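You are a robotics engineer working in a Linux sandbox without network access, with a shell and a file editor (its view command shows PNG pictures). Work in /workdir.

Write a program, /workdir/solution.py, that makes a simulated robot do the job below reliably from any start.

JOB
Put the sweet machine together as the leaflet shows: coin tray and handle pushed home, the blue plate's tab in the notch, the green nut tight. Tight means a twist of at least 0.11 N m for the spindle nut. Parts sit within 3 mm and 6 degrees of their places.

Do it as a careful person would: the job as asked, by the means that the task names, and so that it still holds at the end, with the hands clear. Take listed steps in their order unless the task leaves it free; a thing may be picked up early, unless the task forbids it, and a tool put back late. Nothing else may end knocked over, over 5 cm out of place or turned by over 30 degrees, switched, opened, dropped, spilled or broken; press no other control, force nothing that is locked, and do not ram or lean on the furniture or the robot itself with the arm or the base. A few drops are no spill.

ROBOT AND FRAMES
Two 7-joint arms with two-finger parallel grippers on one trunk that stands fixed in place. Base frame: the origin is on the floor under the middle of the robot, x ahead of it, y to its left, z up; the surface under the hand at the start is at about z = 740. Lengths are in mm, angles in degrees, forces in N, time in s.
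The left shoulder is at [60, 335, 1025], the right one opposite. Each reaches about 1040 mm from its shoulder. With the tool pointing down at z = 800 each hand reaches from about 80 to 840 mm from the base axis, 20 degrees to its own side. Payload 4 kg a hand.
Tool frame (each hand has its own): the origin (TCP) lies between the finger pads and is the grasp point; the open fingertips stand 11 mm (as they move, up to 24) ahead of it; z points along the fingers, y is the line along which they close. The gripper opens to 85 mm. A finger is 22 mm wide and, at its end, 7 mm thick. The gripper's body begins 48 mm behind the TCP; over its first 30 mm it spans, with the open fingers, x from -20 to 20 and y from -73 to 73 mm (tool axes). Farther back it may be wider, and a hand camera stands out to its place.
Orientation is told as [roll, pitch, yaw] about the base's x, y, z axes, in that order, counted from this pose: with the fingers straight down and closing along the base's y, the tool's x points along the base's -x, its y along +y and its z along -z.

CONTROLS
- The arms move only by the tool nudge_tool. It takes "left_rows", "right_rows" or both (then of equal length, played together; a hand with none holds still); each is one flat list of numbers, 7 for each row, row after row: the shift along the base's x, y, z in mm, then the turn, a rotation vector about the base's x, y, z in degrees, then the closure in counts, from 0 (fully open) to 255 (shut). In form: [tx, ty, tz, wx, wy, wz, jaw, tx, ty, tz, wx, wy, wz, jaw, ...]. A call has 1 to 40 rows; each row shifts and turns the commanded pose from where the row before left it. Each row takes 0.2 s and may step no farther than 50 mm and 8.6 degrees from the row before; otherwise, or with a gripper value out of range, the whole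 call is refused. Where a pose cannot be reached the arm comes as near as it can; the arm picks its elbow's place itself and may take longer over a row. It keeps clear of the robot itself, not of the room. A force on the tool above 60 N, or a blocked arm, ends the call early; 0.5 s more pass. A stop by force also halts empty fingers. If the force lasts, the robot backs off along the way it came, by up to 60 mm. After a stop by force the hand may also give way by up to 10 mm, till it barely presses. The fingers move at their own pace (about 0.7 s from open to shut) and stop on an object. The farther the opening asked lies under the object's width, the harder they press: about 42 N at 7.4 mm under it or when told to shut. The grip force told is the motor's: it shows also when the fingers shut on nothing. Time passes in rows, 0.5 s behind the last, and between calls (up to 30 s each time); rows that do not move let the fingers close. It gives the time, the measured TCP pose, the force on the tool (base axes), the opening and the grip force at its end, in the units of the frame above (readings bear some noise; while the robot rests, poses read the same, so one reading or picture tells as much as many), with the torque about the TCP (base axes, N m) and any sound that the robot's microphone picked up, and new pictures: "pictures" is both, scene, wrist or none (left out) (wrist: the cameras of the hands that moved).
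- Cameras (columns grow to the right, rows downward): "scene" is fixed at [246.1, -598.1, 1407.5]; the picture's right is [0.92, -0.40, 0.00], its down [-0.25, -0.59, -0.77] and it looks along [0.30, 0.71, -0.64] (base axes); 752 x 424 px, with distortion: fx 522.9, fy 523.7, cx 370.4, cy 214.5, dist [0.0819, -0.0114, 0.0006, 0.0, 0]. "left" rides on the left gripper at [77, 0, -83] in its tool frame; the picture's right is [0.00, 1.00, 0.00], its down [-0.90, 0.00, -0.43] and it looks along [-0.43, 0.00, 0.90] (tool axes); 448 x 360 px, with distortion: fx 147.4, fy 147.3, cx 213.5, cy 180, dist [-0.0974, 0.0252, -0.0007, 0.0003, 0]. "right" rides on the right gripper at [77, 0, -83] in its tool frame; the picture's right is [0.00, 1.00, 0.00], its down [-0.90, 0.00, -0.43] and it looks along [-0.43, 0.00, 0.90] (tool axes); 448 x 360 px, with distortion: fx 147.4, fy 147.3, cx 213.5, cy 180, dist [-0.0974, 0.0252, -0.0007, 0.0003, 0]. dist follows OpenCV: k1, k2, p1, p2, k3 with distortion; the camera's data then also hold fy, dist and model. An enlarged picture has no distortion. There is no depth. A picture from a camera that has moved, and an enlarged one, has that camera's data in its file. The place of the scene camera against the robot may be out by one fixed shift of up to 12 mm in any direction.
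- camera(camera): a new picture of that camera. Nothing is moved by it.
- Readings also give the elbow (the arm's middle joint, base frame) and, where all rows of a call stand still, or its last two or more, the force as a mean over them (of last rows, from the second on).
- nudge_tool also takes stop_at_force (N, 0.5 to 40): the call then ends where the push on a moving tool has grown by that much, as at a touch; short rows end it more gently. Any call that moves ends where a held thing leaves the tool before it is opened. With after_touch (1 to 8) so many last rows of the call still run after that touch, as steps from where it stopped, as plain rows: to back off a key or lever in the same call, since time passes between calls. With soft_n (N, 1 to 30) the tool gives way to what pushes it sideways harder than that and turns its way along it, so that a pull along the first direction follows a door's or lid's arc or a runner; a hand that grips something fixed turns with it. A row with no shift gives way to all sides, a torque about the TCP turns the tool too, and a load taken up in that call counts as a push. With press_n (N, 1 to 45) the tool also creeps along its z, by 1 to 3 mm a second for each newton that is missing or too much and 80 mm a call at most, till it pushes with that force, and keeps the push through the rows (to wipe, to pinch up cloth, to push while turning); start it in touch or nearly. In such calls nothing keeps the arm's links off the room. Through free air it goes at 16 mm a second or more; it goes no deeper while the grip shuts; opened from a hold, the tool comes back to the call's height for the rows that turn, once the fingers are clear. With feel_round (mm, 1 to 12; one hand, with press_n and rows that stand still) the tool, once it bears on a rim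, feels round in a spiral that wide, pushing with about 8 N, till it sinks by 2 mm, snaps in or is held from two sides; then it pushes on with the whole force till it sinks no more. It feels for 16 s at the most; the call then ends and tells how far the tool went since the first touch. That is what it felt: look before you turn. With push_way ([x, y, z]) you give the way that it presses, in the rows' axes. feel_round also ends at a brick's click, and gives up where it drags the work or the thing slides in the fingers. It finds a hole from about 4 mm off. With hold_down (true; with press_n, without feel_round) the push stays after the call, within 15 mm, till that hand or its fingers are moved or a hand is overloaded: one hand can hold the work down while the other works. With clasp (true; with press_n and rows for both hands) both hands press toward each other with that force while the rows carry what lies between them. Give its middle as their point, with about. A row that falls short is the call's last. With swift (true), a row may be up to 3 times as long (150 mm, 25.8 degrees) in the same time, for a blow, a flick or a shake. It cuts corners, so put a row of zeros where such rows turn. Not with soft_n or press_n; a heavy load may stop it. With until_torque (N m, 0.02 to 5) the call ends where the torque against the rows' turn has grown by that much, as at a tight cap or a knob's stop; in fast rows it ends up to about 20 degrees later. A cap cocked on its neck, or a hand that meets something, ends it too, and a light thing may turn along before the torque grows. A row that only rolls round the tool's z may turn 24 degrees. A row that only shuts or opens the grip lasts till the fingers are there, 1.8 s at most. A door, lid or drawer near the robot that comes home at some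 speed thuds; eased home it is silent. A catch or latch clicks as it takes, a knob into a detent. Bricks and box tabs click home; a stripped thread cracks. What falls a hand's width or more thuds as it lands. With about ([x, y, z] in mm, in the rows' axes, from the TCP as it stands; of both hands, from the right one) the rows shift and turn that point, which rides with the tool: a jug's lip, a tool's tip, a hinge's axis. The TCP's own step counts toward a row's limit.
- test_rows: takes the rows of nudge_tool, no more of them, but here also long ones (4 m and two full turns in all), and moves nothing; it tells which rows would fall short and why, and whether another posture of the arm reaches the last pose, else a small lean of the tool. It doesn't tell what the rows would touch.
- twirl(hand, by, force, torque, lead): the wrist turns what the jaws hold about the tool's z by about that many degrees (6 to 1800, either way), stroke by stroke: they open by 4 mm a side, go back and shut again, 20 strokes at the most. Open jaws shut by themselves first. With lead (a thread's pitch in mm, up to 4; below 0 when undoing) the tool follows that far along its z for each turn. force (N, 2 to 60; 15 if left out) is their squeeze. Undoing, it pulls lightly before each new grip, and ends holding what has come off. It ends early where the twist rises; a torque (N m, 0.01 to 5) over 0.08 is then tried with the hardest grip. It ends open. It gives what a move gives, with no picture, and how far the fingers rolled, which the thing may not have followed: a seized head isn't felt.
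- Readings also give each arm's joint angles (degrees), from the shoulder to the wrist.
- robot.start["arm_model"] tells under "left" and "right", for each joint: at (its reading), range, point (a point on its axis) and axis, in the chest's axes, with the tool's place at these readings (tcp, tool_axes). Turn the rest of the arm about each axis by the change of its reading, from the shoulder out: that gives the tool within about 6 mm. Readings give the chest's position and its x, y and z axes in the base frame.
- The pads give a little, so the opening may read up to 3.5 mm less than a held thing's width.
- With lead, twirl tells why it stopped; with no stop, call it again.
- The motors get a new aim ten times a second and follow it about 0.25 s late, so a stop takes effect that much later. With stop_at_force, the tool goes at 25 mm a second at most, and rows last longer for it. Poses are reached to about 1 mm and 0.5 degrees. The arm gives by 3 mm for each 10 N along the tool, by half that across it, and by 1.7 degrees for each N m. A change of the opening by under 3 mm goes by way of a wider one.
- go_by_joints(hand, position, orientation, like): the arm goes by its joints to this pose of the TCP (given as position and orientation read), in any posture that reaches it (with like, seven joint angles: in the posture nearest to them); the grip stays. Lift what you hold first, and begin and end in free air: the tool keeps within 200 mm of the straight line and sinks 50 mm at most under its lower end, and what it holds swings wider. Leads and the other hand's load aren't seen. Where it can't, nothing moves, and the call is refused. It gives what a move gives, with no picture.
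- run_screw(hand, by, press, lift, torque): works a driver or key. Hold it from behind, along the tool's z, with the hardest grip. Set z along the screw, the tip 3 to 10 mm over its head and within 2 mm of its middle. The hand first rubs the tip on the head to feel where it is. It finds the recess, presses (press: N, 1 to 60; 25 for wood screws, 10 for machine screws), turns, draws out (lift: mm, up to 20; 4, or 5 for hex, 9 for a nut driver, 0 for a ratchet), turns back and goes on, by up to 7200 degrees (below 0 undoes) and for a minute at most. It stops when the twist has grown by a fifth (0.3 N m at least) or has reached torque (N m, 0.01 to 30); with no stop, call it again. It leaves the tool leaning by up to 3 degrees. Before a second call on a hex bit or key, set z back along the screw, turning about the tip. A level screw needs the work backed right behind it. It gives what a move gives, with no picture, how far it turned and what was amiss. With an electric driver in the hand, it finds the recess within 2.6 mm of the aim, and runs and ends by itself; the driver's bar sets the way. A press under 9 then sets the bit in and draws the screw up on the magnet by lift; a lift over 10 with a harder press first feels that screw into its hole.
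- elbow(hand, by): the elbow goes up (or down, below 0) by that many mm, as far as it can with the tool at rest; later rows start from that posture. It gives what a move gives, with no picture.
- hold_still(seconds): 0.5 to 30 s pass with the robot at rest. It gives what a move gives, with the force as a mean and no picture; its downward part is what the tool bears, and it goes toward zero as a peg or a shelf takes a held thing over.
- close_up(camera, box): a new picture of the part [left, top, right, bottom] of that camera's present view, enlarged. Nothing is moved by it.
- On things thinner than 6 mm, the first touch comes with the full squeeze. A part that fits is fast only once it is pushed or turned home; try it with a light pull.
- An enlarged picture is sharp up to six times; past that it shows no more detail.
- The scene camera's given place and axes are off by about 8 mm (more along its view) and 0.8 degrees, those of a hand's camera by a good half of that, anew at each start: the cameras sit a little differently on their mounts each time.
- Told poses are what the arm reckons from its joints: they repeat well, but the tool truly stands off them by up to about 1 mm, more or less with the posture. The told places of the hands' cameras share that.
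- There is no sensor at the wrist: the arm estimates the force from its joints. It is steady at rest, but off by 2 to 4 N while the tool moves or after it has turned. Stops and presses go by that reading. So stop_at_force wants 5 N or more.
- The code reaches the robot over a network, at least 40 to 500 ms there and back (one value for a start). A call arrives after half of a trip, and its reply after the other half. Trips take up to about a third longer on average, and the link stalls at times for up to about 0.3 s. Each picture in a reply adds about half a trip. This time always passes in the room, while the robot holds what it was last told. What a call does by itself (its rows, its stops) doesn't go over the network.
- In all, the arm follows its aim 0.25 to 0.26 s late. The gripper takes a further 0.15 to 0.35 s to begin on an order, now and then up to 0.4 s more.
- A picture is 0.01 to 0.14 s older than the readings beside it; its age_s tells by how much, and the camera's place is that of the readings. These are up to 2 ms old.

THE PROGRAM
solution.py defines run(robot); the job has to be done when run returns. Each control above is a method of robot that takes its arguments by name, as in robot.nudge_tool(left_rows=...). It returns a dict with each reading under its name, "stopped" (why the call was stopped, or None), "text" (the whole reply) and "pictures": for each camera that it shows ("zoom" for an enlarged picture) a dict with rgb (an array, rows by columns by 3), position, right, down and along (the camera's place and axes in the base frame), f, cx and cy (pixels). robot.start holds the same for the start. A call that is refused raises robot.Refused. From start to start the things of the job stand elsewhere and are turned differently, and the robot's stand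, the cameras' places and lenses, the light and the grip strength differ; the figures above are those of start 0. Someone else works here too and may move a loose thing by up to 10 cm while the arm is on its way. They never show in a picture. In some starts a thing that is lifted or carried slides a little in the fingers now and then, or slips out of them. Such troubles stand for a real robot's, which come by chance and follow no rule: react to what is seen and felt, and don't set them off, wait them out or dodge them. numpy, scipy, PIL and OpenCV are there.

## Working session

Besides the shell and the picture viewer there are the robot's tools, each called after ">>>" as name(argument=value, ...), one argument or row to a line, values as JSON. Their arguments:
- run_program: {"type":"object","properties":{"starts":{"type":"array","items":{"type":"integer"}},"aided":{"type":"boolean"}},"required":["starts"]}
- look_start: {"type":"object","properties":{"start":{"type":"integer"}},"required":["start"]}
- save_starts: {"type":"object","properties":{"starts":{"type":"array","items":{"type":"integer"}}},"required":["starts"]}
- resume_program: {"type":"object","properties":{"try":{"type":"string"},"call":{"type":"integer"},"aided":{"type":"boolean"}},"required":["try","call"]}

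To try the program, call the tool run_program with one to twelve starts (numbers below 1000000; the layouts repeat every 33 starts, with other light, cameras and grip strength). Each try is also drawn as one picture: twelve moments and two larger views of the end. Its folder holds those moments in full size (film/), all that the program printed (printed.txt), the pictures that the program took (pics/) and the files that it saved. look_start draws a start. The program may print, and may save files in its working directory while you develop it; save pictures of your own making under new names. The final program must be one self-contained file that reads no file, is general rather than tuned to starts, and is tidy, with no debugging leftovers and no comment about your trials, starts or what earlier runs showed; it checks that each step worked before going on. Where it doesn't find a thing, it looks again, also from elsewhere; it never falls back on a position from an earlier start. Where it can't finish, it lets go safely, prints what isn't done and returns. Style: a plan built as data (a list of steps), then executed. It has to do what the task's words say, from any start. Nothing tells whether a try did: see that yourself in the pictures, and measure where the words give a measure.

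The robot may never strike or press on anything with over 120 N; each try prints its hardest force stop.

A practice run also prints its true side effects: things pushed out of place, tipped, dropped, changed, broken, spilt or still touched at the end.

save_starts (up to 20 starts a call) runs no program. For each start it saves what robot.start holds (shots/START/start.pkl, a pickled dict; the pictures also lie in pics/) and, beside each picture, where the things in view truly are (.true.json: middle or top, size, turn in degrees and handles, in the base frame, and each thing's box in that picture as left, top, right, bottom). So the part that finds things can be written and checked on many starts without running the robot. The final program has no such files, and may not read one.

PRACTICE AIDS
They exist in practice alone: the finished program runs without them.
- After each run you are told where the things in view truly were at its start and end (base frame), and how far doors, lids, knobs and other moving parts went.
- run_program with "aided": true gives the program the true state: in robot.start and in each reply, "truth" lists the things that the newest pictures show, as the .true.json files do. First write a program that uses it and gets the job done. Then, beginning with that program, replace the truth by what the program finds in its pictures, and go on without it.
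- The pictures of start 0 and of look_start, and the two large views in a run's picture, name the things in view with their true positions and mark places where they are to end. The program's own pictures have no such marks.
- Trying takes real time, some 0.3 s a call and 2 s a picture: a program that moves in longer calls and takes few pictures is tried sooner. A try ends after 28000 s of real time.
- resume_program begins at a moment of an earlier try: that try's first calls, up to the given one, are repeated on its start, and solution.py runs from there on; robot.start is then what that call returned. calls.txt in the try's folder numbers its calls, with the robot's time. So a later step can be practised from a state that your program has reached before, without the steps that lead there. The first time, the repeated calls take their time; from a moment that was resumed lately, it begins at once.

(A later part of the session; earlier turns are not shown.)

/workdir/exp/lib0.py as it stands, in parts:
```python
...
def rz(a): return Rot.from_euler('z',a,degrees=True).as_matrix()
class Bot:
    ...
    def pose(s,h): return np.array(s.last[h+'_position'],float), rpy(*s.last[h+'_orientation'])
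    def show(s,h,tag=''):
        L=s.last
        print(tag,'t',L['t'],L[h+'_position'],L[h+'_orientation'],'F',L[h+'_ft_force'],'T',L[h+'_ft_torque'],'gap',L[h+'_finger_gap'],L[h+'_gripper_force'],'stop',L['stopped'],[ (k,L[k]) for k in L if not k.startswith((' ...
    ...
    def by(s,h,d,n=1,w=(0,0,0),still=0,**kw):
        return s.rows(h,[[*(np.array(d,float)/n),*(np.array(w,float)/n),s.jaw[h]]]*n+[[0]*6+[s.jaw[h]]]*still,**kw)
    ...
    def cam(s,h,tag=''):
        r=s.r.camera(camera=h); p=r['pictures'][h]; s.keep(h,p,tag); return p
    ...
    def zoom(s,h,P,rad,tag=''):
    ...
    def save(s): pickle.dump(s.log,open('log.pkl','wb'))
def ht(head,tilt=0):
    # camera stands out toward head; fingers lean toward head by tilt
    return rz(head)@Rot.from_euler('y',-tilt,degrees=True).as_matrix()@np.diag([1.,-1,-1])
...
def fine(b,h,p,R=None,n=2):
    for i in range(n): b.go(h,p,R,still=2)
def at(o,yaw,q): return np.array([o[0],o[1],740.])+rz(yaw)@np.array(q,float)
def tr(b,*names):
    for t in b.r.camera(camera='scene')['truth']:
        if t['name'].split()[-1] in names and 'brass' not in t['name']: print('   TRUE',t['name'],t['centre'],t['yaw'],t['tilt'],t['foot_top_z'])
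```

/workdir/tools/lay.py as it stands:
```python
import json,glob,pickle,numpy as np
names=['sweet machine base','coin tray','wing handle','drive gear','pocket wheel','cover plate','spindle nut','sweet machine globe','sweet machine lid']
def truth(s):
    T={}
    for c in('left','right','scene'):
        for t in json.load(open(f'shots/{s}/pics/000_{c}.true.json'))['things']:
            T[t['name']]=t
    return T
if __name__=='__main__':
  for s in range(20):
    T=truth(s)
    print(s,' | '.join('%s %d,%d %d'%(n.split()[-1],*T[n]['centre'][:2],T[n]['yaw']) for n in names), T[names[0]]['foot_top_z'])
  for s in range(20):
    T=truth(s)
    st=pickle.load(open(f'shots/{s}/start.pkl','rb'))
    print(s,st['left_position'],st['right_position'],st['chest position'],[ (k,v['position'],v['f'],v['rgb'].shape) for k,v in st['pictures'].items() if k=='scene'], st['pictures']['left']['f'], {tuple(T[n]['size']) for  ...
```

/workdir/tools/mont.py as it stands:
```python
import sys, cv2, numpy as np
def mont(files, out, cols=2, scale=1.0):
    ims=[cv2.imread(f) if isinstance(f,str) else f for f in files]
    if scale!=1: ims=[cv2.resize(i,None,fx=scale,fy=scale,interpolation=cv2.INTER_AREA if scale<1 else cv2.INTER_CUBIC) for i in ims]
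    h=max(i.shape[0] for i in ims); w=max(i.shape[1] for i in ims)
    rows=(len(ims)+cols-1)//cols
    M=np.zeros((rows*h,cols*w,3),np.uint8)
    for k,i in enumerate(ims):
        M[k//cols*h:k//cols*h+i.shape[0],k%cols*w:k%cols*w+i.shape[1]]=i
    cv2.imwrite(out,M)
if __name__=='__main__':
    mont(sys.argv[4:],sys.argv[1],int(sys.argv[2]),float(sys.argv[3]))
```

View /workdir/start0/pics/000_scene.png

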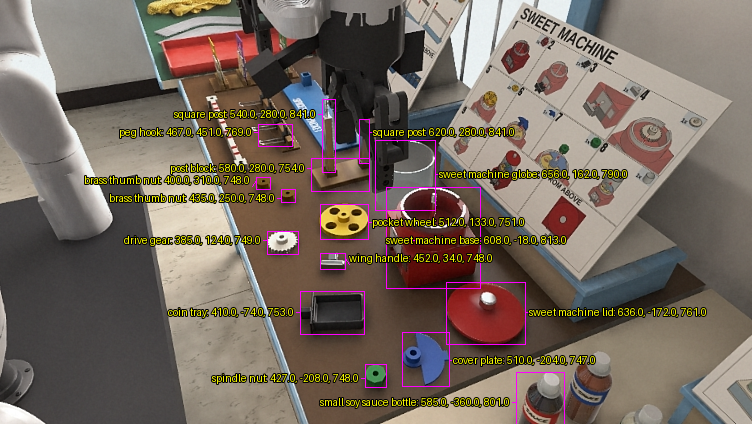

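```bash
cd /workdir && python3 tools/lay.py && cat tools/lay2.py && cat exp/e6.py && cat shots/1/pics/000_right.true.json | head -60
```

```text
0 base 608,-18 -98 | tray 410,-74 -112 | handle 452,34 -26 | gear 385,124 -126 | wheel 512,133 -75 | plate 510,-204 -109 | nut 427,-208 -76 | globe 656,162 -91 | lid 636,-172 -178 [740.0, 885.0]
1 base 648,-26 98 | tray 398,-127 -93 | handle 368,5 43 | gear 472,-3 -165 | wheel 472,141 110 | plate 427,-257 -33 | nut 501,-84 152 | globe 665,152 -94 | lid 641,-196 -90 [740.0, 885.0]
2 base 749,89 90 | tray 492,77 108 | handle 626,-48 -74 | gear 457,289 114 | wheel 590,236 -99 | plate 515,-40 10 | nut 611,47 -60 | globe 767,262 -93 | lid 735,-114 -176 [740.0, 885.0]
3 base 680,-71 -97 | tray 415,-207 92 | handle 500,-116 106 | gear 441,32 -1 | wheel 543,87 -83 | plate 536,-218 -122 | nut 430,-283 54 | globe 697,104 -76 | lid 694,-242 -96 [740.0, 885.0]
4 base 747,25 -113 | tray 485,-69 34 | handle 584,-15 113 | gear 529,57 5 | wheel 589,194 -93 | plate 571,-208 136 | nut 600,-91 -94 | globe 733,216 -88 | lid 725,-138 -90 [740.0, 885.0]
5 base 622,-80 -176 | tray 475,-112 -75 | handle 372,-50 39 | gear 357,134 -136 | wheel 480,18 -177 | plate 471,-223 -95 | nut 387,-224 56 | globe 653,108 -77 | lid 629,-241 -83 [740.0, 885.0]
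6 base 556,-40 81 | tray 395,-100 145 | handle 435,91 -171 | gear 393,30 -90 | wheel 454,191 -41 | plate 706,11 -92 | nut 331,54 -177 | globe 636,158 -61 | lid 639,-200 -2 [740.0, 885.0]
7 base 675,-70 -90 | tray 460,-16 -171 | handle 572,-177 -87 | gear 407,112 -3 | wheel 520,109 -95 | plate 554,-274 75 | nut 503,-142 -74 | globe 700,101 27 | lid 693,-247 -92 [740.0, 885.0]
8 base 725,-40 -103 | tray 565,-43 -85 | handle 535,36 -38 | gear 457,211 -119 | wheel 566,163 -12 | plate 525,-149 -18 | nut 449,3 -92 | globe 748,148 -22 | lid 722,-233 53 [740.0, 885.0]
9 base 621,95 -94 | tray 478,26 -23 | handle 468,127 56 | gear 344,298 46 | wheel 493,251 -55 | plate 496,-97 92 | nut 377,51 79 | globe 665,243 88 | lid 648,-80 -139 [740.0, 885.0]
10 base 666,38 -92 | tray 424,-175 -104 | handle 536,10 -107 | gear 494,85 76 | wheel 509,219 2 | plate 573,-104 18 | nut 467,-32 -27 | globe 710,196 -75 | lid 727,-129 -86 [740.0, 885.0]
11 base 655,-2 -87 | tray 486,-69 155 | handle 359,-65 -71 | gear 376,99 -113 | wheel 491,69 -80 | plate 497,-228 -104 | nut 355,-137 -42 | globe 670,151 5 | lid 637,-159 74 [740.0, 885.0]
12 base 691,-126 -118 | tray 503,-63 78 | handle 429,25 -103 | gear 417,133 -75 | wheel 533,72 40 | plate 467,-199 -92 | nut 541,-160 -41 | globe 689,80 -89 | lid 694,-303 85 [740.0, 885.0]
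13 base 750,24 -92 | tray 482,186 93 | handle 509,96 108 | gear 462,283 39 | wheel 610,193 -86 | plate 526,-140 16 | nut 634,63 -52 | globe 750,192 -103 | lid 753,-134 -77 [740.0, 885.0]
14 base 691,79 -75 | tray 438,15 -88 | handle 553,112 -148 | gear 375,190 158 | wheel 503,255 16 | plate 533,-97 -111 | nut 424,-70 -173 | globe 651,245 -104 | lid 695,-84 -98 [740.0, 885.0]
15 base 773,-17 179 | tray 599,-259 71 | handle 557,194 -77 | gear 498,85 -4 | wheel 547,-103 -92 | plate 652,-48 -84 | nut 497,-208 -19 | globe 687,156 103 | lid 767,-197 -87 [740.0, 885.0]
16 base 711,26 -102 | tray 574,-10 5 | handle 550,79 180 | gear 447,67 -35 | wheel 573,210 105 | plate 566,-161 -11 | nut 449,-113 -88 | globe 743,208 -92 | lid 748,-137 -89 [740.0, 885.0]
17 base 704,117 -86 | tray 553,65 -85 | handle 588,167 -103 | gear 429,282 33 | wheel 549,294 -39 | plate 500,-45 -167 | nut 494,142 -63 | globe 706,298 -100 | lid 705,-43 -86 [740.0, 885.0]
18 base 642,-35 -116 | tray 467,-62 -176 | handle 461,46 51 | gear 388,49 -8 | wheel 503,144 173 | plate 451,-231 63 | nut 379,-35 -85 | globe 631,134 -89 | lid 591,-229 88 [740.0, 885.0]
19 base 659,116 84 | tray 499,88 -59 | handle 529,192 163 | gear 408,247 -139 | wheel 554,318 -90 | plate 530,-54 145 | nut 428,-54 66 | globe 720,311 -5 | lid 674,-31 -88 [740.0, 885.0]
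0 [410.9, 206.0, 1098.7] [414.0, -200.5, 1127.0] [0.0, -0.1, 1024.7] [('scene', array([ 246.1, -598.1, 1407.5]), 522.9, (424, 752, 3))] 147.4 True
1 [417.4, 192.5, 1110.4] [433.5, -152.5, 1090.5] [0.1, -0.2, 1024.9] [('scene', array([ 251.4,  907.6, 1559.3]), 562.0, (424, 752, 3))] 147.4 True
2 [490.8, 383.2, 1018.7] [372.2, -55.9, 1128.2] [0.1, -0.1, 1024.9] [('scene', array([ 437. , -426.6, 1537.2]), 552.2, (424, 752, 3))] 147.4 True
3 [512.0, 182.1, 1035.0] [496.8, -220.5, 1039.5] [-0.1, 0.2, 1024.7] [('scene', array([ 358.1, -663.4, 1448.7]), 495.5, (424, 752, 3))] 147.4 True
4 [411.2, 205.0, 1102.3] [421.3, -184.4, 1104.6] [-0.0, -0.2, 1024.9] [('scene', array([ 507.3,  489.2, 1520.8]), 505.2, (424, 752, 3))] 147.4 True
5 [515.0, 173.4, 1041.5] [473.5, -267.0, 1077.4] [0.2, 0.0, 1024.7] [('scene', array([  69.1,  896.7, 1490.1]), 562.0, (424, 752, 3))] 147.4 True
6 [414.0, 200.7, 1099.5] [433.3, -152.0, 1121.6] [0.1, 0.1, 1024.8] [('scene', array([ 351.2, -693.1, 1358.3]), 562.0, (424, 752, 3))] 147.4 True
7 [434.1, 150.8, 1115.8] [481.6, -252.5, 1057.4] [0.0, 0.1, 1024.8] [('scene', array([ 246.5,  841.9, 1556.1]), 562.0, (424, 752, 3))] 147.4 True
8 [389.0, 245.1, 1105.0] [443.2, -121.8, 1091.0] [-0.2, 0.0, 1024.8] [('scene', array([ 299.9,  629.8, 1368.5]), 450.4, (424, 752, 3))] 147.4 True
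9 [453.9, 298.9, 1031.8] [453.1, -77.9, 1123.3] [-0.2, 0.0, 1024.7] [('scene', array([ 289.7, -542.8, 1423.4]), 554.3, (424, 752, 3))] 147.4 True
10 [447.5, 308.3, 1096.6] [434.9, -149.0, 1105.2] [0.0, 0.0, 1024.8] [('scene', array([ 299.9, -687.7, 1822.1]), 562.0, (424, 752, 3))] 147.4 True
11 [428.9, 164.9, 1093.1] [433.9, -153.1, 1050.1] [0.0, 0.2, 1024.9] [('scene', array([ 289.4,  497.5, 1541.5]), 545.1, (424, 752, 3))] 147.4 True
12 [430.7, 160.2, 1065.3] [487.2, -241.3, 1049.6] [-0.1, -0.2, 1025.0] [('scene', array([  237.6, -1098.3,  1547.7]), 562.0, (424, 752, 3))] 147.4 True
13 [467.6, 276.6, 1043.2] [432.8, -154.7, 1053.0] [0.1, 0.0, 1024.9] [('scene', array([  68.8, 1058.3, 2074.5]), 562.0, (424, 752, 3))] 147.4 True
14 [484.4, 398.7, 1020.0] [374.1, -38.8, 1027.3] [0.0, -0.1, 1024.8] [('scene', array([ 278.1, -582.2, 1850.7]), 562.0, (424, 752, 3))] 147.4 True
15 [416.4, 193.2, 1092.9] [502.3, -206.5, 1026.8] [0.1, 0.0, 1024.6] [('scene', array([ 418.7,  592.6, 1413.8]), 496.9, (424, 752, 3))] 147.4 True
16 [465.2, 281.2, 1068.4] [446.5, -109.4, 1051.0] [-0.0, 0.1, 1024.8] [('scene', array([ 435.1, -411.4, 1586.3]), 518.5, (424, 752, 3))] 147.4 True
17 [499.5, 449.3, 1034.0] [451.2, -90.0, 1092.2] [-0.1, -0.1, 1024.7] [('scene', array([ 432.6,  235.5, 1748.4]), 422.7, (424, 752, 3))] 147.4 True
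18 [400.4, 226.5, 1125.2] [438.8, -138.1, 1112.2] [-0.1, -0.1, 1024.7] [('scene', array([ 403.5, -617.3, 1449.5]), 490.3, (424, 752, 3))] 147.4 True
19 [445.9, 310.8, 1101.6] [453.7, -73.0, 1037.4] [-0.2, 0.0, 1024.8] [('scene', array([ 189.3,  701. , 1326.5]), 528.6, (424, 752, 3))] 147.4 True
import sys; sys.path.insert(0,'tools')
from lay import *
import cv2
from mont import mont
ims=[]
col={'base':(0,0,220),'tray':(40,40,40),'handle':(150,150,150),'gear':(200,200,120),'wheel':(0,200,230),'plate':(220,80,0),'nut':(0,180,0),'globe':(200,160,160),'lid':(80,80,250)}
for s in range(20):
    A=[]
    for c in('left','right','scene'): A+=json.load(open(f'shots/{s}/pics/000_{c}.true.json'))['things']
    T=truth(s)
    o=np.array(T['post block']['centre'][:2])-[580,280] if 'post block' in T else np.array(T['small soy sauce bottle']['centre'][:2])-[585,-360] if 'small soy sauce bottle' in T else np.array(min(t['centre'][:2] for t in A if t['name']=='square post'))-[540,280]
    print(s,o,sorted({(t['name'],*(np.array(t['centre'][:2])-o).astype(int).tolist()) for t in A if t['name'] not in names}) if s<0 else '',end=';')
    im=np.full((330,440,3),255,np.uint8)
    def px(p): p=np.array(p)-o; return (int(220-p[1]/2),int(330-(p[0]-200)/2))
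    for t in A:
        n=t['name'].split()[-1] if t['name'] in names else 'x'
        a=np.radians(t['yaw']); M=np.array([[np.cos(a),-np.sin(a)],[np.sin(a),np.cos(a)]]); c=np.array(t['centre'][:2]); z=np.array(t['size'][:2])/2
        if n in('gear','wheel','nut','globe','lid'): cv2.circle(im,px(c),int(z[0]/2),col[n],2)
        else:
            cv2.polylines(im,[np.array([px(c+M@(z*k)) for k in([1,1],[1,-1],[-1,-1],[-1,1])])],True,col.get(n,(0,100,150)),2 if n!='x' else 1)
            if n!='x': cv2.line(im,px(c),px(c+M@[0,-z[1]-10]),col[n],1)
    cv2.putText(im,f'{s} {o}',(5,15),0,.5,(0,0,0)); cv2.rectangle(im,(0,0),(439,329),(0,0,0)); ims.append(im)
mont(ims,'tmp/a.png',4,1)
def run(robot):
    b=Bot(robot); t0=time.time()
    h='right'
    H=(451.72,34.19); hy=-25.93; T=(410.23,-74.16); ty=-111.84; B=(617.15,-18.4); by=-97.66
    goh(b,h,[345,20,800],0); b.by(h,[0,0,-45],n=9,stop_at_force=6); b.show(h,'put'); b.grip(h,70); hp=b.pose(h)[0]; b.by(h,[0,0,80],n=3); tr(b,'handle')
    b.jaw[h]=160
    goh(b,h,at(T,ty,[0,-57.3,80]),ty+90,38); fine(b,h,at(T,ty,[0,-57.3,27.7]),ht(ty+90,38)); b.show(h,'at tray'); b.grip(h,255); b.show(h,'grip tray')
    b.by(h,[0,0,10],n=3);b.by(h,[0,0,50],n=3,still=2); b.show(h,'lift')
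    goh(b,h,at(B,by,[0,-62-111,80]),by+90,38); fine(b,h,at(B,by,[-.2,-62-111,27.7+6]),ht(by+90,38),3); b.show(h,'front'); b.zoom(h,at(B,by,[0,-100,20]),70); tr(b,'tray')
    d=rz(by)@[0,1,0]
    b.by(h,d*72,n=14,stop_at_force=8); b.show(h,'in')
    if b.last['stopped']:
        b.by(h,[0,0,0],n=5,press_n=8,feel_round=3,push_way=list(d)); b.show(h,'feel'); print(b.last['text'][-500:])
    for i in range(10):
        b.by(h,d*2,still=2); b.show(h,'push')
    tr(b,'tray','base'); b.zoom('scene',[530,-10,780],80); b.cam(h)
    for i in range(6):
        b.by(h,-d*2,still=2); b.show(h,'pull')
    tr(b,'tray','base')
    b.save(); print(time.time()-t0)
{"time_s": 0.0, "things": [{"name": "sweet machine base", "centre": [648.0, -26.0, 813.0], "size": [124.0, 142.0, 145.0], "yaw": 98.0, "tilt": 0, "foot_top_z": [740.0, 885.0], "box": [229, 184, 274, 238]}, {"name": "coin tray", "centre": [398.0, -127.0, 753.0], "size": [68.0, 100.0, 26.0], "yaw": -93.0, "tilt": 0, "foot_top_z": [740.0, 766.0], "box": [211, 112, 237, 150]}, {"name": "wing handle", "centre": [368.0, 5.0, 748.0], "size": [44.0, 28.0, 16.0], "yaw": 43.0, "tilt": 0, "foot_top_z": [740.0, 756.0], "box": [261, 115, 277, 129]}, {"name": "drive gear", "centre": [472.0, -3.0, 749.0], "size": [55.0, 55.0, 18.0], "yaw": -165.0, "tilt": 0, "foot_top_z": [740.0, 758.0], "box": [252, 146, 271, 164]}, {"name": "pocket wheel", "centre": [472.0, 141.0, 751.0], "size": [94.0, 94.0, 22.0], "yaw": 110.0, "tilt": 0, "foot_top_z": [740.0, 762.0], "box": [290, 141, 321, 171]}, {"name": "cover plate", "centre": [427.0, -257.0, 747.0], "size": [92.0, 69.0, 15.0], "yaw": -33.0, "tilt": 0, "foot_top_z": [740.0, 755.0], "box": [167, 126, 189, 153]}, {"name": "sweet machine globe", "centre": [665.0, 152.0, 790.0], "size": [118.0, 118.0, 100.0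], "yaw": -94.0, "tilt": 0, "foot_top_z": [740.0, 840.0], "box": [278, 192, 328, 238]}, {"name": "sweet machine lid", "centre": [641.0, -196.0, 761.0], "size": [122.0, 122.0, 43.0], "yaw": -90.0, "tilt": 0, "foot_top_z": [740.0, 783.0], "box": [183, 187, 218, 217]}, {"name": "spindle nut", "centre": [501.0, -84.0, 748.0], "size": [30.0, 30.0, 16.0], "yaw": 152.0, "tilt": 0, "foot_top_z": [740.0, 756.0], "box": [230, 161, 240, 171]}, {"name": "square post", "centre": [540.0, 280.0, 841.0], "size": [16.0, 16.0, 178.0], "yaw": -90.0, "tilt": 0, "foot_top_z": [752.0, 930.0], "box": [340, 176, 401, 210]}, {"name": "square post", "centre": [620.0, 280.0, 841.0], "size": [16.0, 16.0, 178.0], "yaw": -90.0, "tilt": 0, "foot_top_z": [752.0, 930.0], "box": [332, 197, 383, 235]}, {"name": "brass thumb nut", "centre": [435.0, 250.0, 748.0], "size": [28.0, 28.0, 16.0], "yaw": 90.0, "tilt": 0, "foot_top_z": [740.0, 756.0], "box": [336, 141, 348, 151]}, {"name": "brass thumb nut", "centre": [400.0, 310.0, 748.0], "size": [28.0, 28.0, 16.0], "yaw": 90.0, "tilt": 0, "foot_top_z": [740.0, 756.0], "box": [358, 130, 371, 140]}, {"name": "small soy sauce bottle", "centre": [585.0, -360.0, 801.0], "size": [42.0, 42.0, 122.0], "yaw": 3.0, "tilt": 0, "foot_top_z": [740.0, 862.0], "box": [134, 183, 159, 212]}, {"name": "post block", "centre": [580.0, 280.0, 754.0], "size": [70.0, 150.0, 28.0], "yaw": -90.0, "tilt": 0, "foot_top_z": [740.0, 768.0], "box": [319, 166, 352, 205]}, {"name": "bottle cap", "centre": [482.0, -380.0, 749.0], "size": [28.0, 28.0, 18.0], "yaw": 90.0, "tilt": 0, "foot_top_z": [740.0, 758.0], "box": [135, 155, 145, 165]}]}
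```

```bash
cd /workdir && python3 tools/mont.py tmp/a.png 4 1 shots/{0,1,2,5,6,8}/pics/000_{left,right}.png && ls tmp
```

```text
a.png
b.png
```

View /workdir/tmp/a.png

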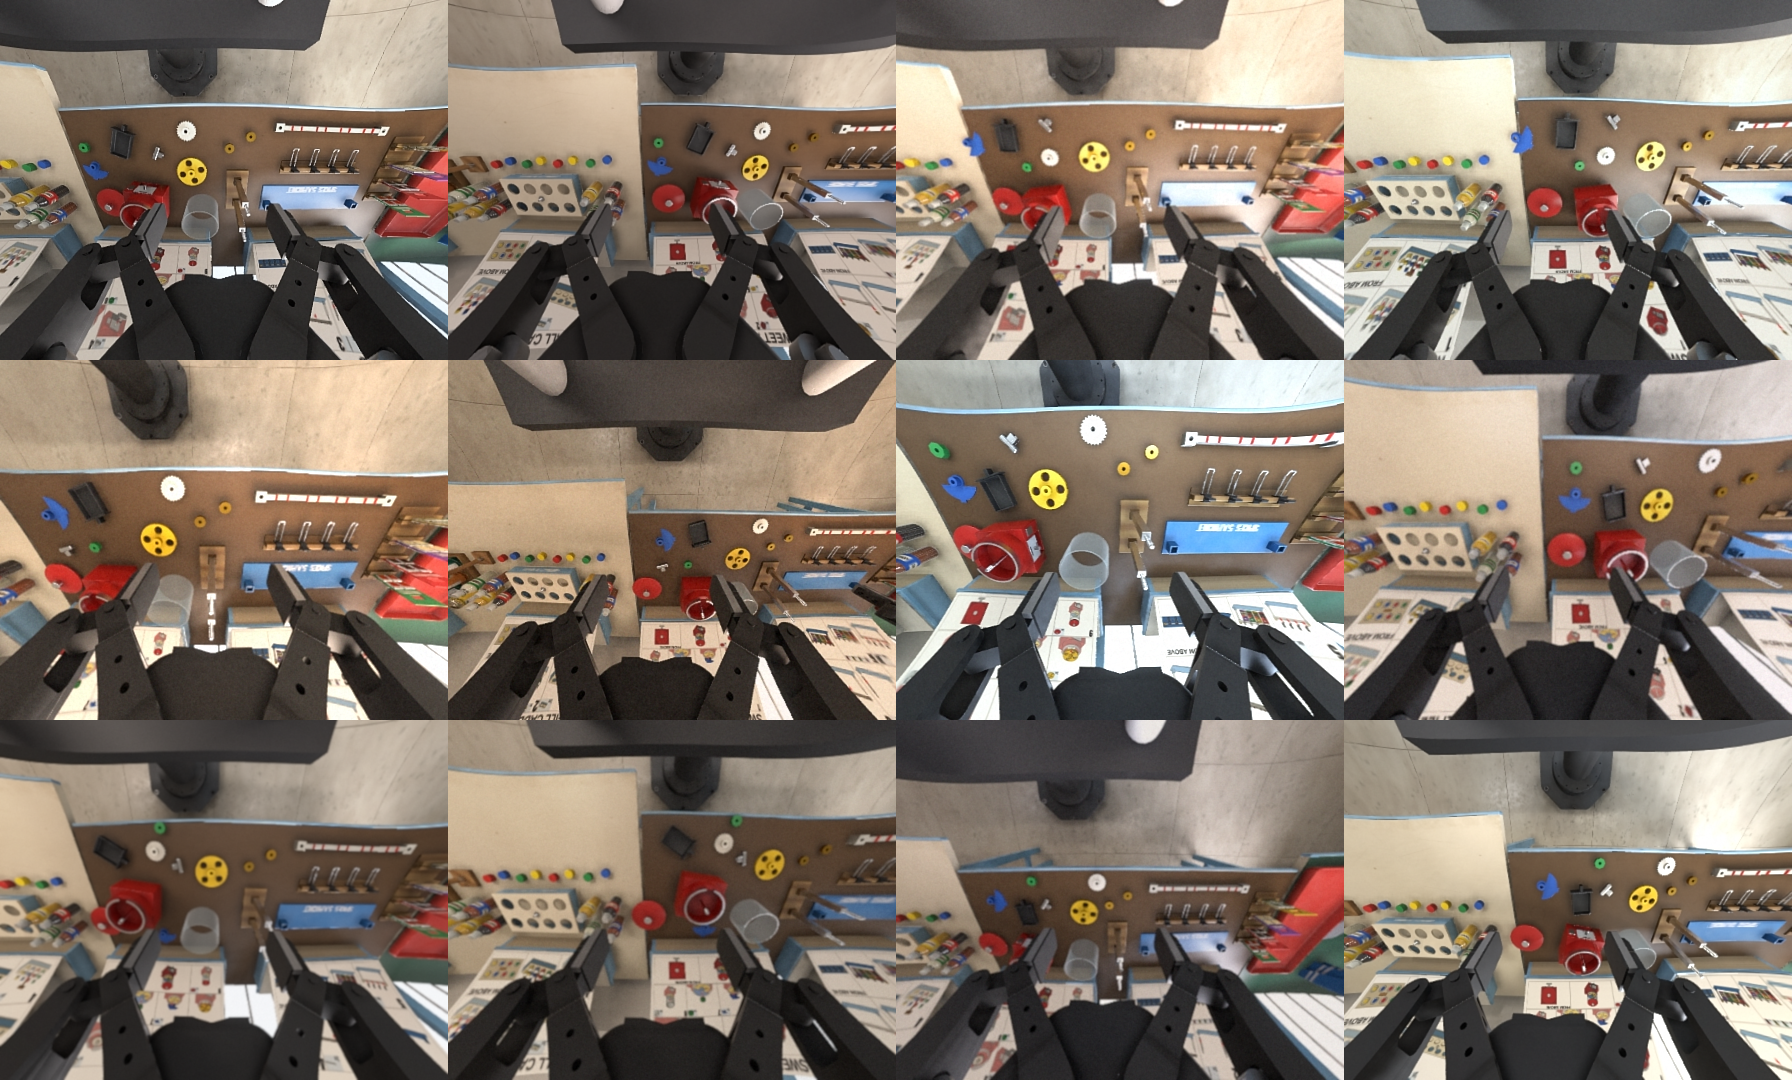

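```bash
cd /workdir && cut -c1-230 runs/008_start0/printed.txt; cut -c1-150 runs/008_start0/calls.txt | tail -45; cat exp/e5.py
```

```text
put t 52.9 [344.1, 20.6, 763.9] [0.3, 0.2, -180.0] F [-2.8, 1.2, 2.2] T [-0.24, -0.38, -0.08] gap 43.9 41.9 stop stopped in row 9 (right hand): the force on the tool changed by as much as was asked; the commanded pose now lies on 
   TRUE wing handle [351.0, 21.0, 748.0] -90.0 0 [740.0, 756.0]
at tray t 61.1 [357.2, -52.8, 768.0] [0.4, 38.1, 158.6] F [-1.6, -0.8, 3.0] T [0.06, 0.06, 0.09] gap 31.6 0.0 stop None []
grip tray t 62.5 [357.2, -52.8, 767.5] [0.4, 38.0, 158.6] F [-0.5, 0.3, 2.2] T [-0.04, 0.09, -0.08] gap 10.0 41.3 stop None []
lift t 65.2 [357.0, -52.6, 827.5] [0.4, 38.0, 158.6] F [-0.1, 0.2, -0.2] T [-0.14, 0.0, -0.06] gap 10.0 42.0 stop None []
front t 70.7 [445.3, 4.3, 773.9] [0.1, 38.0, 172.5] F [-0.5, -1.5, 1.6] T [0.12, 0.11, 0.09] gap 10.0 41.7 stop None []
   TRUE coin tray [502.0, -3.0, 760.0] -97.0 0 [746.0, 773.0]
in t 72.5 [458.0, 3.3, 773.0] [0.1, 38.0, 172.6] F [1.8, 1.8, -0.5] T [-0.21, 0.23, -0.28] gap 10.0 41.4 stop stopped in row 5 (right hand): the force on the tool changed by as much as was asked; the commanded pose now lies on the
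feel t 85.6 [463.7, 2.4, 777.7] [-0.9, 36.9, 170.7] F [-1.0, 1.8, -1.6] T [-0.24, -0.29, -0.29] gap 10.0 41.4 stop stopped in row 5 (right hand): it sank and bears again, or is held from two sides; the commanded pose is now the me
ight_finger_gap: 10.0
right_gripper_force: 41.4
right_joint angles: [79.8, 49.6, 31.8, 112.9, 54.1, 12.9, -122.1]
right_elbow: [122.7, -13.9, 1294.9]
right joints allow a turn about the tool's z of: [170.0, -320.0]
the right tool went since the first touch: [4.8, -1.1, 4.5]
chest position: [0.0, -0.1, 1024.7]
chest axes: [[1.0, 0.0, 0.0], [0.0, 1.0, 0.0], [0.0, 0.0, 1.0]]
stopped in row 5 (right hand): it sank and bears again, or is held from two sides; the commanded pose is now the measured one
push t 86.8 [464.0, 3.2, 777.7] [-0.8, 36.9, 170.6] F [-2.9, 1.9, 0.1] T [-0.28, -0.05, -0.52] gap 10.0 42.2 stop None []
push t 87.9 [464.2, 3.6, 777.5] [-0.8, 36.9, 170.5] F [-5.9, 1.2, 1.5] T [-0.14, 0.03, -0.51] gap 10.0 42.0 stop None []
push t 89.0 [464.4, 4.2, 777.1] [-0.8, 36.8, 170.4] F [-8.5, 0.5, 2.3] T [-0.03, 0.09, -0.53] gap 10.0 41.6 stop None []
push t 90.2 [466.8, 3.7, 777.6] [-0.9, 36.6, 170.3] F [-10.0, 1.1, 0.2] T [-0.09, -0.05, -0.51] gap 10.3 41.5 stop None []
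push t 91.3 [468.4, 3.3, 777.5] [-0.9, 36.6, 170.4] F [-10.8, 2.6, 1.2] T [-0.18, -0.06, -0.54] gap 10.3 41.5 stop None []
push t 92.5 [476.3, 0.7, 777.6] [-0.9, 36.9, 170.7] F [-0.5, 1.2, -0.6] T [-0.14, 0.16, -0.27] gap 10.0 41.4 stop None []
push t 93.6 [477.9, 0.9, 777.6] [-0.9, 36.9, 170.7] F [1.1, 1.5, -1.3] T [-0.19, 0.02, -0.24] gap 10.0 42.4 stop None []
push t 94.8 [480.0, 0.6, 777.5] [-0.8, 36.8, 170.9] F [1.4, 1.0, -2.2] T [-0.22, 0.08, -0.25] gap 10.0 41.5 stop None []
push t 95.9 [481.5, 0.2, 778.0] [-0.9, 36.9, 170.7] F [0.4, 2.1, 0.0] T [-0.22, 0.16, -0.28] gap 10.0 42.0 stop None []
push t 97.0 [483.8, 0.0, 777.7] [-0.9, 36.9, 170.8] F [0.6, 0.9, 1.4] T [-0.15, 0.28, -0.15] gap 10.0 41.8 stop None []
   TRUE sweet machine base [626.0, -19.0, 813.0] -96.0 0 [740.0, 885.0]
   TRUE coin tray [540.0, -9.0, 762.0] -99.0 2 [747.0, 776.0]
pull t 98.5 [481.7, -0.1, 777.7] [-0.9, 36.9, 170.8] F [0.8, 1.4, 0.1] T [-0.21, 0.22, -0.17] gap 10.0 41.4 stop None []
pull t 99.6 [480.0, 0.5, 777.7] [-0.9, 36.9, 170.8] F [1.2, 1.5, -1.5] T [-0.18, 0.11, -0.17] gap 10.0 42.1 stop None []
pull t 100.8 [477.6, 0.4, 777.5] [-0.9, 36.9, 170.8] F [1.9, 0.9, -0.2] T [-0.1, 0.31, -0.15] gap 10.0 41.8 stop None []
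pull t 101.9 [475.8, 1.4, 777.3] [-0.9, 36.9, 170.8] F [1.3, 1.3, -1.6] T [-0.14, 0.04, -0.2] gap 10.0 41.6 stop None []
pull t 103.0 [474.4, 1.6, 778.3] [-0.9, 36.9, 170.7] F [-0.2, 0.3, -1.0] T [-0.01, -0.08, -0.14] gap 10.0 41.9 stop None []
pull t 104.2 [472.0, 1.2, 778.1] [-0.9, 36.9, 170.7] F [1.1, 2.4, -0.7] T [-0.23, 0.05, -0.32] gap 10.0 41.9 stop None []
   TRUE sweet machine base [626.0, -19.0, 813.0] -96.0 0 [740.0, 885.0]
   TRUE coin tray [528.0, -7.0, 762.0] -99.0 2 [747.0, 777.0]
42.57289433479309
41 45.0 s close_up
42 46.2 s nudge_tool
43 46.3 s close_up
44 47.4 s nudge_tool
45 50.6 s nudge_tool
46 52.9 s nudge_tool
47 54.1 s nudge_tool
48 55.2 s nudge_tool
49 55.3 s camera
50 58.6 s nudge_tool
51 60.0 s nudge_tool
52 61.1 s nudge_tool
53 62.5 s nudge_tool
54 63.6 s nudge_tool
55 65.2 s nudge_tool
56 67.1 s nudge_tool
57 68.5 s nudge_tool
58 69.6 s nudge_tool
59 70.7 s nudge_tool
60 70.8 s camera
61 70.8 s close_up
62 70.9 s camera
63 72.5 s nudge_tool
64 85.6 s nudge_tool
65 86.8 s nudge_tool
66 87.9 s nudge_tool
67 89.0 s nudge_tool
68 90.2 s nudge_tool
69 91.3 s nudge_tool
70 92.5 s nudge_tool
71 93.6 s nudge_tool
72 94.8 s nudge_tool
73 95.9 s nudge_tool
74 97.0 s nudge_tool
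75 97.1 s camera
76 97.2 s camera
77 97.2 s close_up
78 97.3 s camera
79 98.5 s nudge_tool
80 99.6 s nudge_tool
81 100.8 s nudge_tool
82 101.9 s nudge_tool
83 103.0 s nudge_tool
84 104.2 s nudge_tool
85 104.2 s camera
def run(robot):
    b=Bot(robot); t0=time.time()
    h='right'
    b.go('left',[350,420,1100])
    H=(451.72,34.19); hy=-25.93; T=(410.23,-74.16); ty=-111.84; B=(617.15,-18.4); by=-97.66
    b.go(h,[480,-5,900],rpy(0,0,-8)); b.go(h,[520,-5,780],rpy(0,-35,-8),still=3); b.show(h)
    b.zoom(h,at(B,by,[0,-62,17]),30);b.zoom(h,at(B,by,[25,-62,17]),20)
    b.go(h,[480,-5,900],rpy(0,0,-8))
    b.go(h,[380,-450,880],rpy(0,0,-8),still=2)
    for j in (0,60,125,190,225,255):
        b.grip(h,j); b.show(h); b.zoom(h,b.pose(h)[0],50)
    b.go(h,[420,-230,1050],rpy(0,0,-8),still=2)
    b.go(h,[420,-230,1050],rpy(-40,0,-25),still=2); b.show(h)
    for j in (255,0):
        b.grip(h,j); p,R=b.pose(h); b.zoom('scene',p+R@[0,0,-70],110); b.zoom('scene',p+R@[0,0,-10],40)
    b.go(h,None,b.pose(h)[1]@rz(90),still=2); b.show(h)
    for j in (0,125,255):
        b.grip(h,j); p,R=b.pose(h); b.zoom('scene',p+R@[0,0,-70],110)
    b.go(h,[420,-200,1000],rpy(0,0,-100),still=2)
    b.jaw[h]=70
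    goh(b,h,at(H,hy,[0,-7.5,60]),hy+90); fine(b,h,at(H,hy,[0,-7.5,24]),ht(hy+90)); b.grip(h,255); b.show(h,'grip handle'); b.zoom(h,at(H,hy,[0,0,8]),25); b.zoom('scene',at(H,hy,[0,0,18]),40)
    b.by(h,[0,0,10],n=3); b.show(h); b.zoom('scene',at(H,hy,[0,0,18]),40)
    b.by(h,[0,0,60],n=3); b.show(h)
    b.save(); print(time.time()-t0)
```

```bash
cd /workdir && cat > exp/e7.py <<'EOF'
def run(robot):
    b=Bot(robot); t0=time.time()
    h='right'
    B=(617.15,-18.4); by=-97.66
    d=rz(by)@[0,1,0]
    for dx,dz in ((0.3,8),(0.3,7.3),(0.3,8.7),(1,8),(-.5,8)):
        fine(b,h,at(B,by,[dx,-62-111,27.7+dz]),ht(by+90,38),3); b.show(h,'front'); print(rz(-by)@(b.pose(h)[0]-at(B,by,[0,0,27.7])))
        b.by(h,d*30,n=10,stop_at_force=6); b.show(h,'in'); print(rz(-by)@(b.pose(h)[0]-at(B,by,[0,0,27.7]))); tr(b,'tray','base')
        b.zoom('scene',[560,-10,760],50)
        if not b.last['stopped']: break
    b.by(h,d*40,n=10,stop_at_force=8); b.show(h,'in2')
    for i in range(12):
        b.by(h,d*2,still=2); b.show(h,'push'); print(rz(-by)@(b.pose(h)[0]-at(B,by,[0,0,27.7]))); tr(b,'tray','base')
    b.zoom('scene',[530,-10,780],80); b.cam(h)
    for i in range(6):
        b.by(h,-d*2,still=2); b.show(h,'pull'); tr(b,'tray','base')
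    b.save(); print(time.time()-t0)
EOF
cat exp/lib0.py exp/e7.py > solution.py
```

```text
(no output)
```

>>> resume_program(
  try="008_start0",
  call=59,
  aided=true,
)

```text
start 0: the program ran to its end; ended at 121 s after 70 calls; force stops 0; side effects: sweets drawer is still touched; picture: runs/009_start0/film.png
truly, at the start (base frame, mm): sweet machine base middle [608.0, -18.0, 813.0], turned -98.0 degrees; coin tray middle [410.0, -74.0, 753.0], turned -112.0 degrees; wing handle middle [452.0, 34.0, 748.0], turned -26.0 degrees; drive gear middle [385.0, 124.0, 749.0], turned -126.0 degrees; pocket wheel middle [512.0, 133.0, 751.0], turned -75.0 degrees; cover plate middle [510.0, -204.0, 747.0], turned -109.0 degrees; sweet machine globe middle [656.0, 162.0, 790.0], turned -91.0 degrees; sweet machine lid middle [636.0, -172.0, 761.0], turned -178.0 degrees; spindle nut middle [427.0, -208.0, 748.0], turned -76.0 degrees; square post middle [540.0, 280.0, 841.0], turned -90.0 degrees; square post middle [620.0, 280.0, 841.0], turned -90.0 degrees; brass thumb nut middle [435.0, 250.0, 748.0], turned 90.0 degrees; brass thumb nut middle [400.0, 310.0, 748.0], turned 90.0 degrees; post block middle [580.0, 280.0, 754.0], turned -90.0 degrees; small soy sauce bottle middle [585.0, -360.0, 801.0], turned 3.0 degrees; peg hook middle [467.0, 451.0, 769.0], turned -90.0 degrees
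truly, at the end (base frame, mm): sweet machine base middle [633.0, -18.0, 813.0], turned -94.0 degrees; coin tray middle [527.0, -6.0, 760.0], turned -99.0 degrees; wing handle middle [351.0, 20.0, 748.0], turned -90.0 degrees; drive gear middle [385.0, 124.0, 749.0], turned -126.0 degrees; pocket wheel middle [512.0, 133.0, 751.0], turned -75.0 degrees; cover plate middle [510.0, -204.0, 747.0], turned -109.0 degrees; sweet machine globe middle [656.0, 162.0, 790.0], turned -91.0 degrees; sweet machine lid middle [636.0, -172.0, 761.0], turned -178.0 degrees; spindle nut middle [427.0, -208.0, 748.0], turned -76.0 degrees; brass thumb nut middle [435.0, 250.0, 748.0], turned 90.0 degrees; square post middle [540.0, 280.0, 841.0], turned -90.0 degrees; post block middle [580.0, 280.0, 754.0], turned -90.0 degrees; brass thumb nut middle [400.0, 310.0, 748.0], turned 90.0 degrees; square post middle [620.0, 280.0, 841.0], turned -90.0 degrees; peg hook middle [467.0, 451.0, 769.0], turned -90.0 degrees; peg hook middle [467.0, 517.0, 769.0], turned -90.0 degrees
[526.0, -7.0, 759.0] -100.0 2 [745.0, 773.0]
push t 111.4 [471.4, 2.2, 775.4] [0.2, 37.6, 172.1] F [-10.8, 0.8, 0.6] T [-0.05, 0.06, -0.24] gap 10.3 41.8 stop None []
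[  -0.9885293  -147.19526253    7.7       ]
   TRUE sweet machine base [628.0, -17.0, 813.0] -96.0 0 [740.0, 885.0]
   TRUE coin tray [528.0, -7.0, 759.0] -100.0 2 [745.0, 773.0]
push t 112.6 [474.4, 1.8, 775.0] [-0.2, 37.5, 172.0] F [-8.5, 0.2, 1.1] T [-0.03, 0.21, -0.16] gap 10.3 42.1 stop None []
[  -0.99198165 -144.1687153     7.3       ]
   TRUE sweet machine base [631.0, -17.0, 813.0] -95.0 0 [740.0, 885.0]
   TRUE coin tray [531.0, -8.0, 759.0] -100.0 2 [745.0, 773.0]
push t 113.8 [477.2, 1.4, 775.0] [-0.2, 37.6, 171.9] F [-8.0, -2.1, 1.5] T [0.13, 0.11, 0.02] gap 10.3 42.1 stop None []
[  -0.96877514 -141.34038338    7.3       ]
   TRUE sweet machine base [633.0, -18.0, 813.0] -94.0 0 [740.0, 885.0]
   TRUE coin tray [533.0, -8.0, 759.0] -100.0 2 [745.0, 773.0]
pull t 115.2 [476.9, 0.7, 775.1] [-0.3, 37.5, 172.1] F [-3.7, -1.0, 0.1] T [0.13, 0.29, 0.11] gap 10.3 42.2 stop None []
   TRUE sweet machine base [633.0, -18.0, 813.0] -94.0 0 [740.0, 885.0]
   TRUE coin tray [533.0, -8.0, 759.0] -100.0 2 [745.0, 773.0]
pull t 116.4 [476.7, 0.7, 775.4] [-0.3, 37.6, 172.1] F [-2.2, -1.9, -1.4] T [0.15, 0.14, 0.16] gap 10.3 41.6 stop None []
   TRUE sweet machine base [633.0, -18.0, 813.0] -94.0 0 [740.0, 885.0]
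   TRUE coin tray [533.0, -8.0, 759.0] -100.0 2 [745.0, 773.0]
pull t 117.6 [476.2, 0.6, 775.3] [-0.3, 37.8, 172.2] F [-1.0, -1.9, -0.3] T [0.12, 0.07, 0.18] gap 10.3 41.7 stop None []
   TRUE sweet machine base [633.0, -18.0, 813.0] -94.0 0 [740.0, 885.0]
   TRUE coin tray [533.0, -8.0, 759.0] -99.0 2 [745.0, 774.0]
pull t 118.8 [474.2, 1.6, 775.6] [-0.3, 37.9, 172.3] F [1.9, -0.5, 0.0] T [0.08, 0.23, 0.05] gap 10.3 42.2 stop None []
   TRUE sweet machine base [633.0, -18.0, 813.0] -94.0 0 [740.0, 885.0]
   TRUE coin tray [531.0, -7.0, 760.0] -99.0 1 [746.0, 774.0]
pull t 120.0 [471.9, 1.5, 775.5] [-0.3, 37.9, 172.3] F [0.6, -2.0, -1.1] T [0.14, 0.03, 0.26] gap 10.3 41.8 stop None []
   TRUE sweet machine base [633.0, -18.0, 813.0] -94.0 0 [740.0, 885.0]
   TRUE coin tray [529.0, -7.0, 760.0] -99.0 1 [746.0, 774.0]
pull t 121.2 [470.4, 2.2, 775.5] [-0.3, 37.9, 172.3] F [-0.3, -2.6, -0.5] T [0.24, -0.05, 0.35] gap 10.3 41.4 stop None []
   TRUE sweet machine base [633.0, -18.0, 813.0] -94.0 0 [740.0, 885.0]
   TRUE coin tray [527.0, -6.0, 760.0] -99.0 1 [746.0, 774.0]
51.50511837005615
```

```bash
cd /workdir && cut -c1-170 runs/009_start0/printed.txt | head -50; ls runs/009_start0/pics; python3 tools/mont.py tmp/a.png 3 .8 runs/009_start0/pics/*zoom*.png
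```

```text
front t 74.1 [446.0, 4.2, 775.3] [-0.2, 38.3, 172.2] F [1.4, -0.5, 0.8] T [-0.12, 0.36, -0.08] gap 10.0 41.5 stop None []
[   0.41499333 -172.63519421    7.6       ]
in t 75.9 [457.2, 2.1, 774.4] [-0.2, 38.3, 172.2] F [-3.0, 0.8, -1.0] T [-0.12, -0.37, 0.05] gap 10.0 41.7 stop stopped in row 6 (right hand): the force on the tool chang
[   1.00335764 -161.25521937    6.7       ]
   TRUE sweet machine base [619.0, -16.0, 813.0] -101.0 0 [740.0, 885.0]
   TRUE coin tray [514.0, -5.0, 759.0] -98.0 0 [745.0, 772.0]
front t 79.8 [445.2, 4.6, 774.4] [0.4, 38.1, 172.5] F [-0.6, 1.4, -1.0] T [-0.11, -0.08, -0.1] gap 10.0 42.0 stop None []
[ 1.25198183e-01 -1.73481373e+02  6.70000000e+00]
in t 81.6 [457.4, 3.0, 774.0] [0.4, 38.0, 172.6] F [-3.1, 0.8, 0.6] T [-0.05, -0.19, 0.04] gap 10.0 41.5 stop stopped in row 7 (right hand): the force on the tool changed
[ 8.47299250e-02 -1.61176969e+02  6.30000000e+00]
   TRUE sweet machine base [619.0, -16.0, 813.0] -101.0 0 [740.0, 885.0]
   TRUE coin tray [514.0, -5.0, 758.0] -98.0 0 [744.0, 771.0]
front t 85.2 [445.6, 4.3, 776.6] [-0.1, 38.2, 172.5] F [-0.6, 0.4, 0.4] T [0.06, -0.12, 0.04] gap 10.0 41.7 stop None []
[   0.36920341 -173.04495424    8.9       ]
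in t 87.1 [457.5, 2.7, 775.9] [0.2, 38.1, 172.3] F [-1.0, -2.2, 1.1] T [0.13, 0.05, 0.06] gap 10.0 41.4 stop stopped in row 7 (right hand): the force on the tool changed 
[   0.36872344 -161.03787301    8.2       ]
   TRUE sweet machine base [619.0, -16.0, 813.0] -101.0 0 [740.0, 885.0]
   TRUE coin tray [514.0, -5.0, 760.0] -98.0 0 [747.0, 773.0]
front t 90.7 [446.0, 3.5, 775.1] [0.2, 38.0, 172.3] F [-1.0, -2.1, -1.7] T [0.04, -0.19, 0.24] gap 10.0 41.4 stop None []
[   1.10874688 -172.54188819    7.4       ]
in t 92.5 [457.5, 2.5, 774.8] [0.1, 38.0, 172.3] F [-0.5, 1.3, 2.2] T [0.0, 0.32, -0.28] gap 10.0 41.7 stop stopped in row 7 (right hand): the force on the tool changed b
[   0.56693874 -161.01121415    7.1       ]
   TRUE sweet machine base [619.0, -16.0, 813.0] -101.0 0 [740.0, 885.0]
   TRUE coin tray [514.0, -5.0, 759.0] -98.0 0 [745.0, 772.0]
front t 96.1 [445.9, 5.1, 775.8] [0.1, 38.0, 172.4] F [2.2, 1.2, 1.2] T [-0.1, 0.41, -0.35] gap 10.0 42.0 stop None []
[  -0.46364609 -172.85426675    8.1       ]
in t 98.0 [457.8, 4.2, 775.6] [0.1, 38.0, 172.4] F [-2.7, 0.6, 0.2] T [-0.02, -0.28, -0.01] gap 10.0 41.9 stop stopped in row 7 (right hand): the force on the tool change
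[  -1.1578796  -160.94049153    7.9       ]
   TRUE sweet machine base [619.0, -16.0, 813.0] -101.0 0 [740.0, 885.0]
   TRUE coin tray [515.0, -4.0, 759.0] -98.0 0 [746.0, 773.0]
in2 t 99.3 [458.2, 4.3, 775.8] [0.0, 38.0, 172.4] F [-0.1, 0.0, -1.9] T [0.03, -0.02, 0.05] gap 10.0 41.5 stop stopped in row 3 (right hand): the force on the tool change
push t 100.4 [458.2, 4.2, 775.7] [0.1, 37.9, 172.4] F [-2.4, 0.0, -0.3] T [0.07, 0.13, 0.02] gap 10.0 41.9 stop None []
[  -1.21119733 -160.54406093    8.        ]
   TRUE sweet machine base [619.0, -16.0, 813.0] -101.0 0 [740.0, 885.0]
   TRUE coin tray [515.0, -4.0, 759.0] -99.0 1 [746.0, 773.0]
push t 101.6 [458.4, 4.4, 775.5] [0.2, 37.9, 172.2] F [-5.8, 0.9, -0.1] T [-0.07, 0.04, -0.24] gap 10.0 42.0 stop None []
[  -1.43607149 -160.3725045     7.8       ]
   TRUE sweet machine base [619.0, -16.0, 813.0] -101.0 0 [740.0, 885.0]
   TRUE coin tray [515.0, -4.0, 759.0] -99.0 1 [746.0, 773.0]
push t 102.9 [458.6, 4.7, 775.3] [0.2, 37.8, 172.1] F [-8.2, 0.6, 0.8] T [-0.01, 0.1, -0.3] gap 10.0 42.1 stop None []
[  -1.7600533  -160.21427749    7.6       ]
   TRUE sweet machine base [619.0, -16.0, 813.0] -101.0 0 [740.0, 885.0]
   TRUE coin tray [515.0, -4.0, 759.0] -99.0 1 [746.0, 773.0]
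push t 104.1 [459.8, 4.8, 774.9] [0.1, 37.8, 172.2] F [-10.0, 1.9, 1.3] T [-0.05, 0.08, -0.37] gap 10.3 41.5 stop None []
[  -2.01911413 -159.03831513    7.2       ]
   TRUE sweet machine base [620.0, -16.0, 813.0] -101.0 0 [740.0, 885.0]
   TRUE coin tray [516.0, -4.0, 759.0] -99.0 1 [745.0, 773.0]
push t 105.3 [461.9, 4.3, 775.3] [0.1, 37.6, 172.1] F [-10.0, 1.0, -1.0] T [0.01, 0.02, -0.28] gap 10.3 41.3 stop None []
[  -1.80349394 -156.89040732    7.6       ]
   TRUE sweet machine base [621.0, -16.0, 813.0] -100.0 0 [740.0, 885.0]
079_scene.json
079_scene.png
080_scene.json
080_scene.png
081_zoom.json
081_zoom.png
087_scene.json
087_scene.png
088_zoom.json
088_zoom.png
094_scene.json
094_scene.png
095_zoom.json
095_zoom.png
101_scene.json
101_scene.png
102_zoom.json
102_zoom.png
108_scene.json
108_scene.png
109_zoom.json
109_zoom.png
112_scene.json
112_scene.png
114_scene.json
114_scene.png
116_scene.json
116_scene.png
118_scene.json
118_scene.png
120_scene.json
120_scene.png
122_scene.json
122_scene.png
124_scene.json
124_scene.png
126_scene.json
126_scene.png
128_scene.json
128_scene.png
130_scene.json
130_scene.png
132_scene.json
132_scene.png
134_scene.json
134_scene.png
135_zoom.json
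135_zoom.png
136_right.json
136_right.png
138_scene.json
138_scene.png
140_scene.json
140_scene.png
142_scene.json
142_scene.png
144_scene.json
144_scene.png
146_scene.json
146_scene.png
148_scene.json
148_scene.png
```

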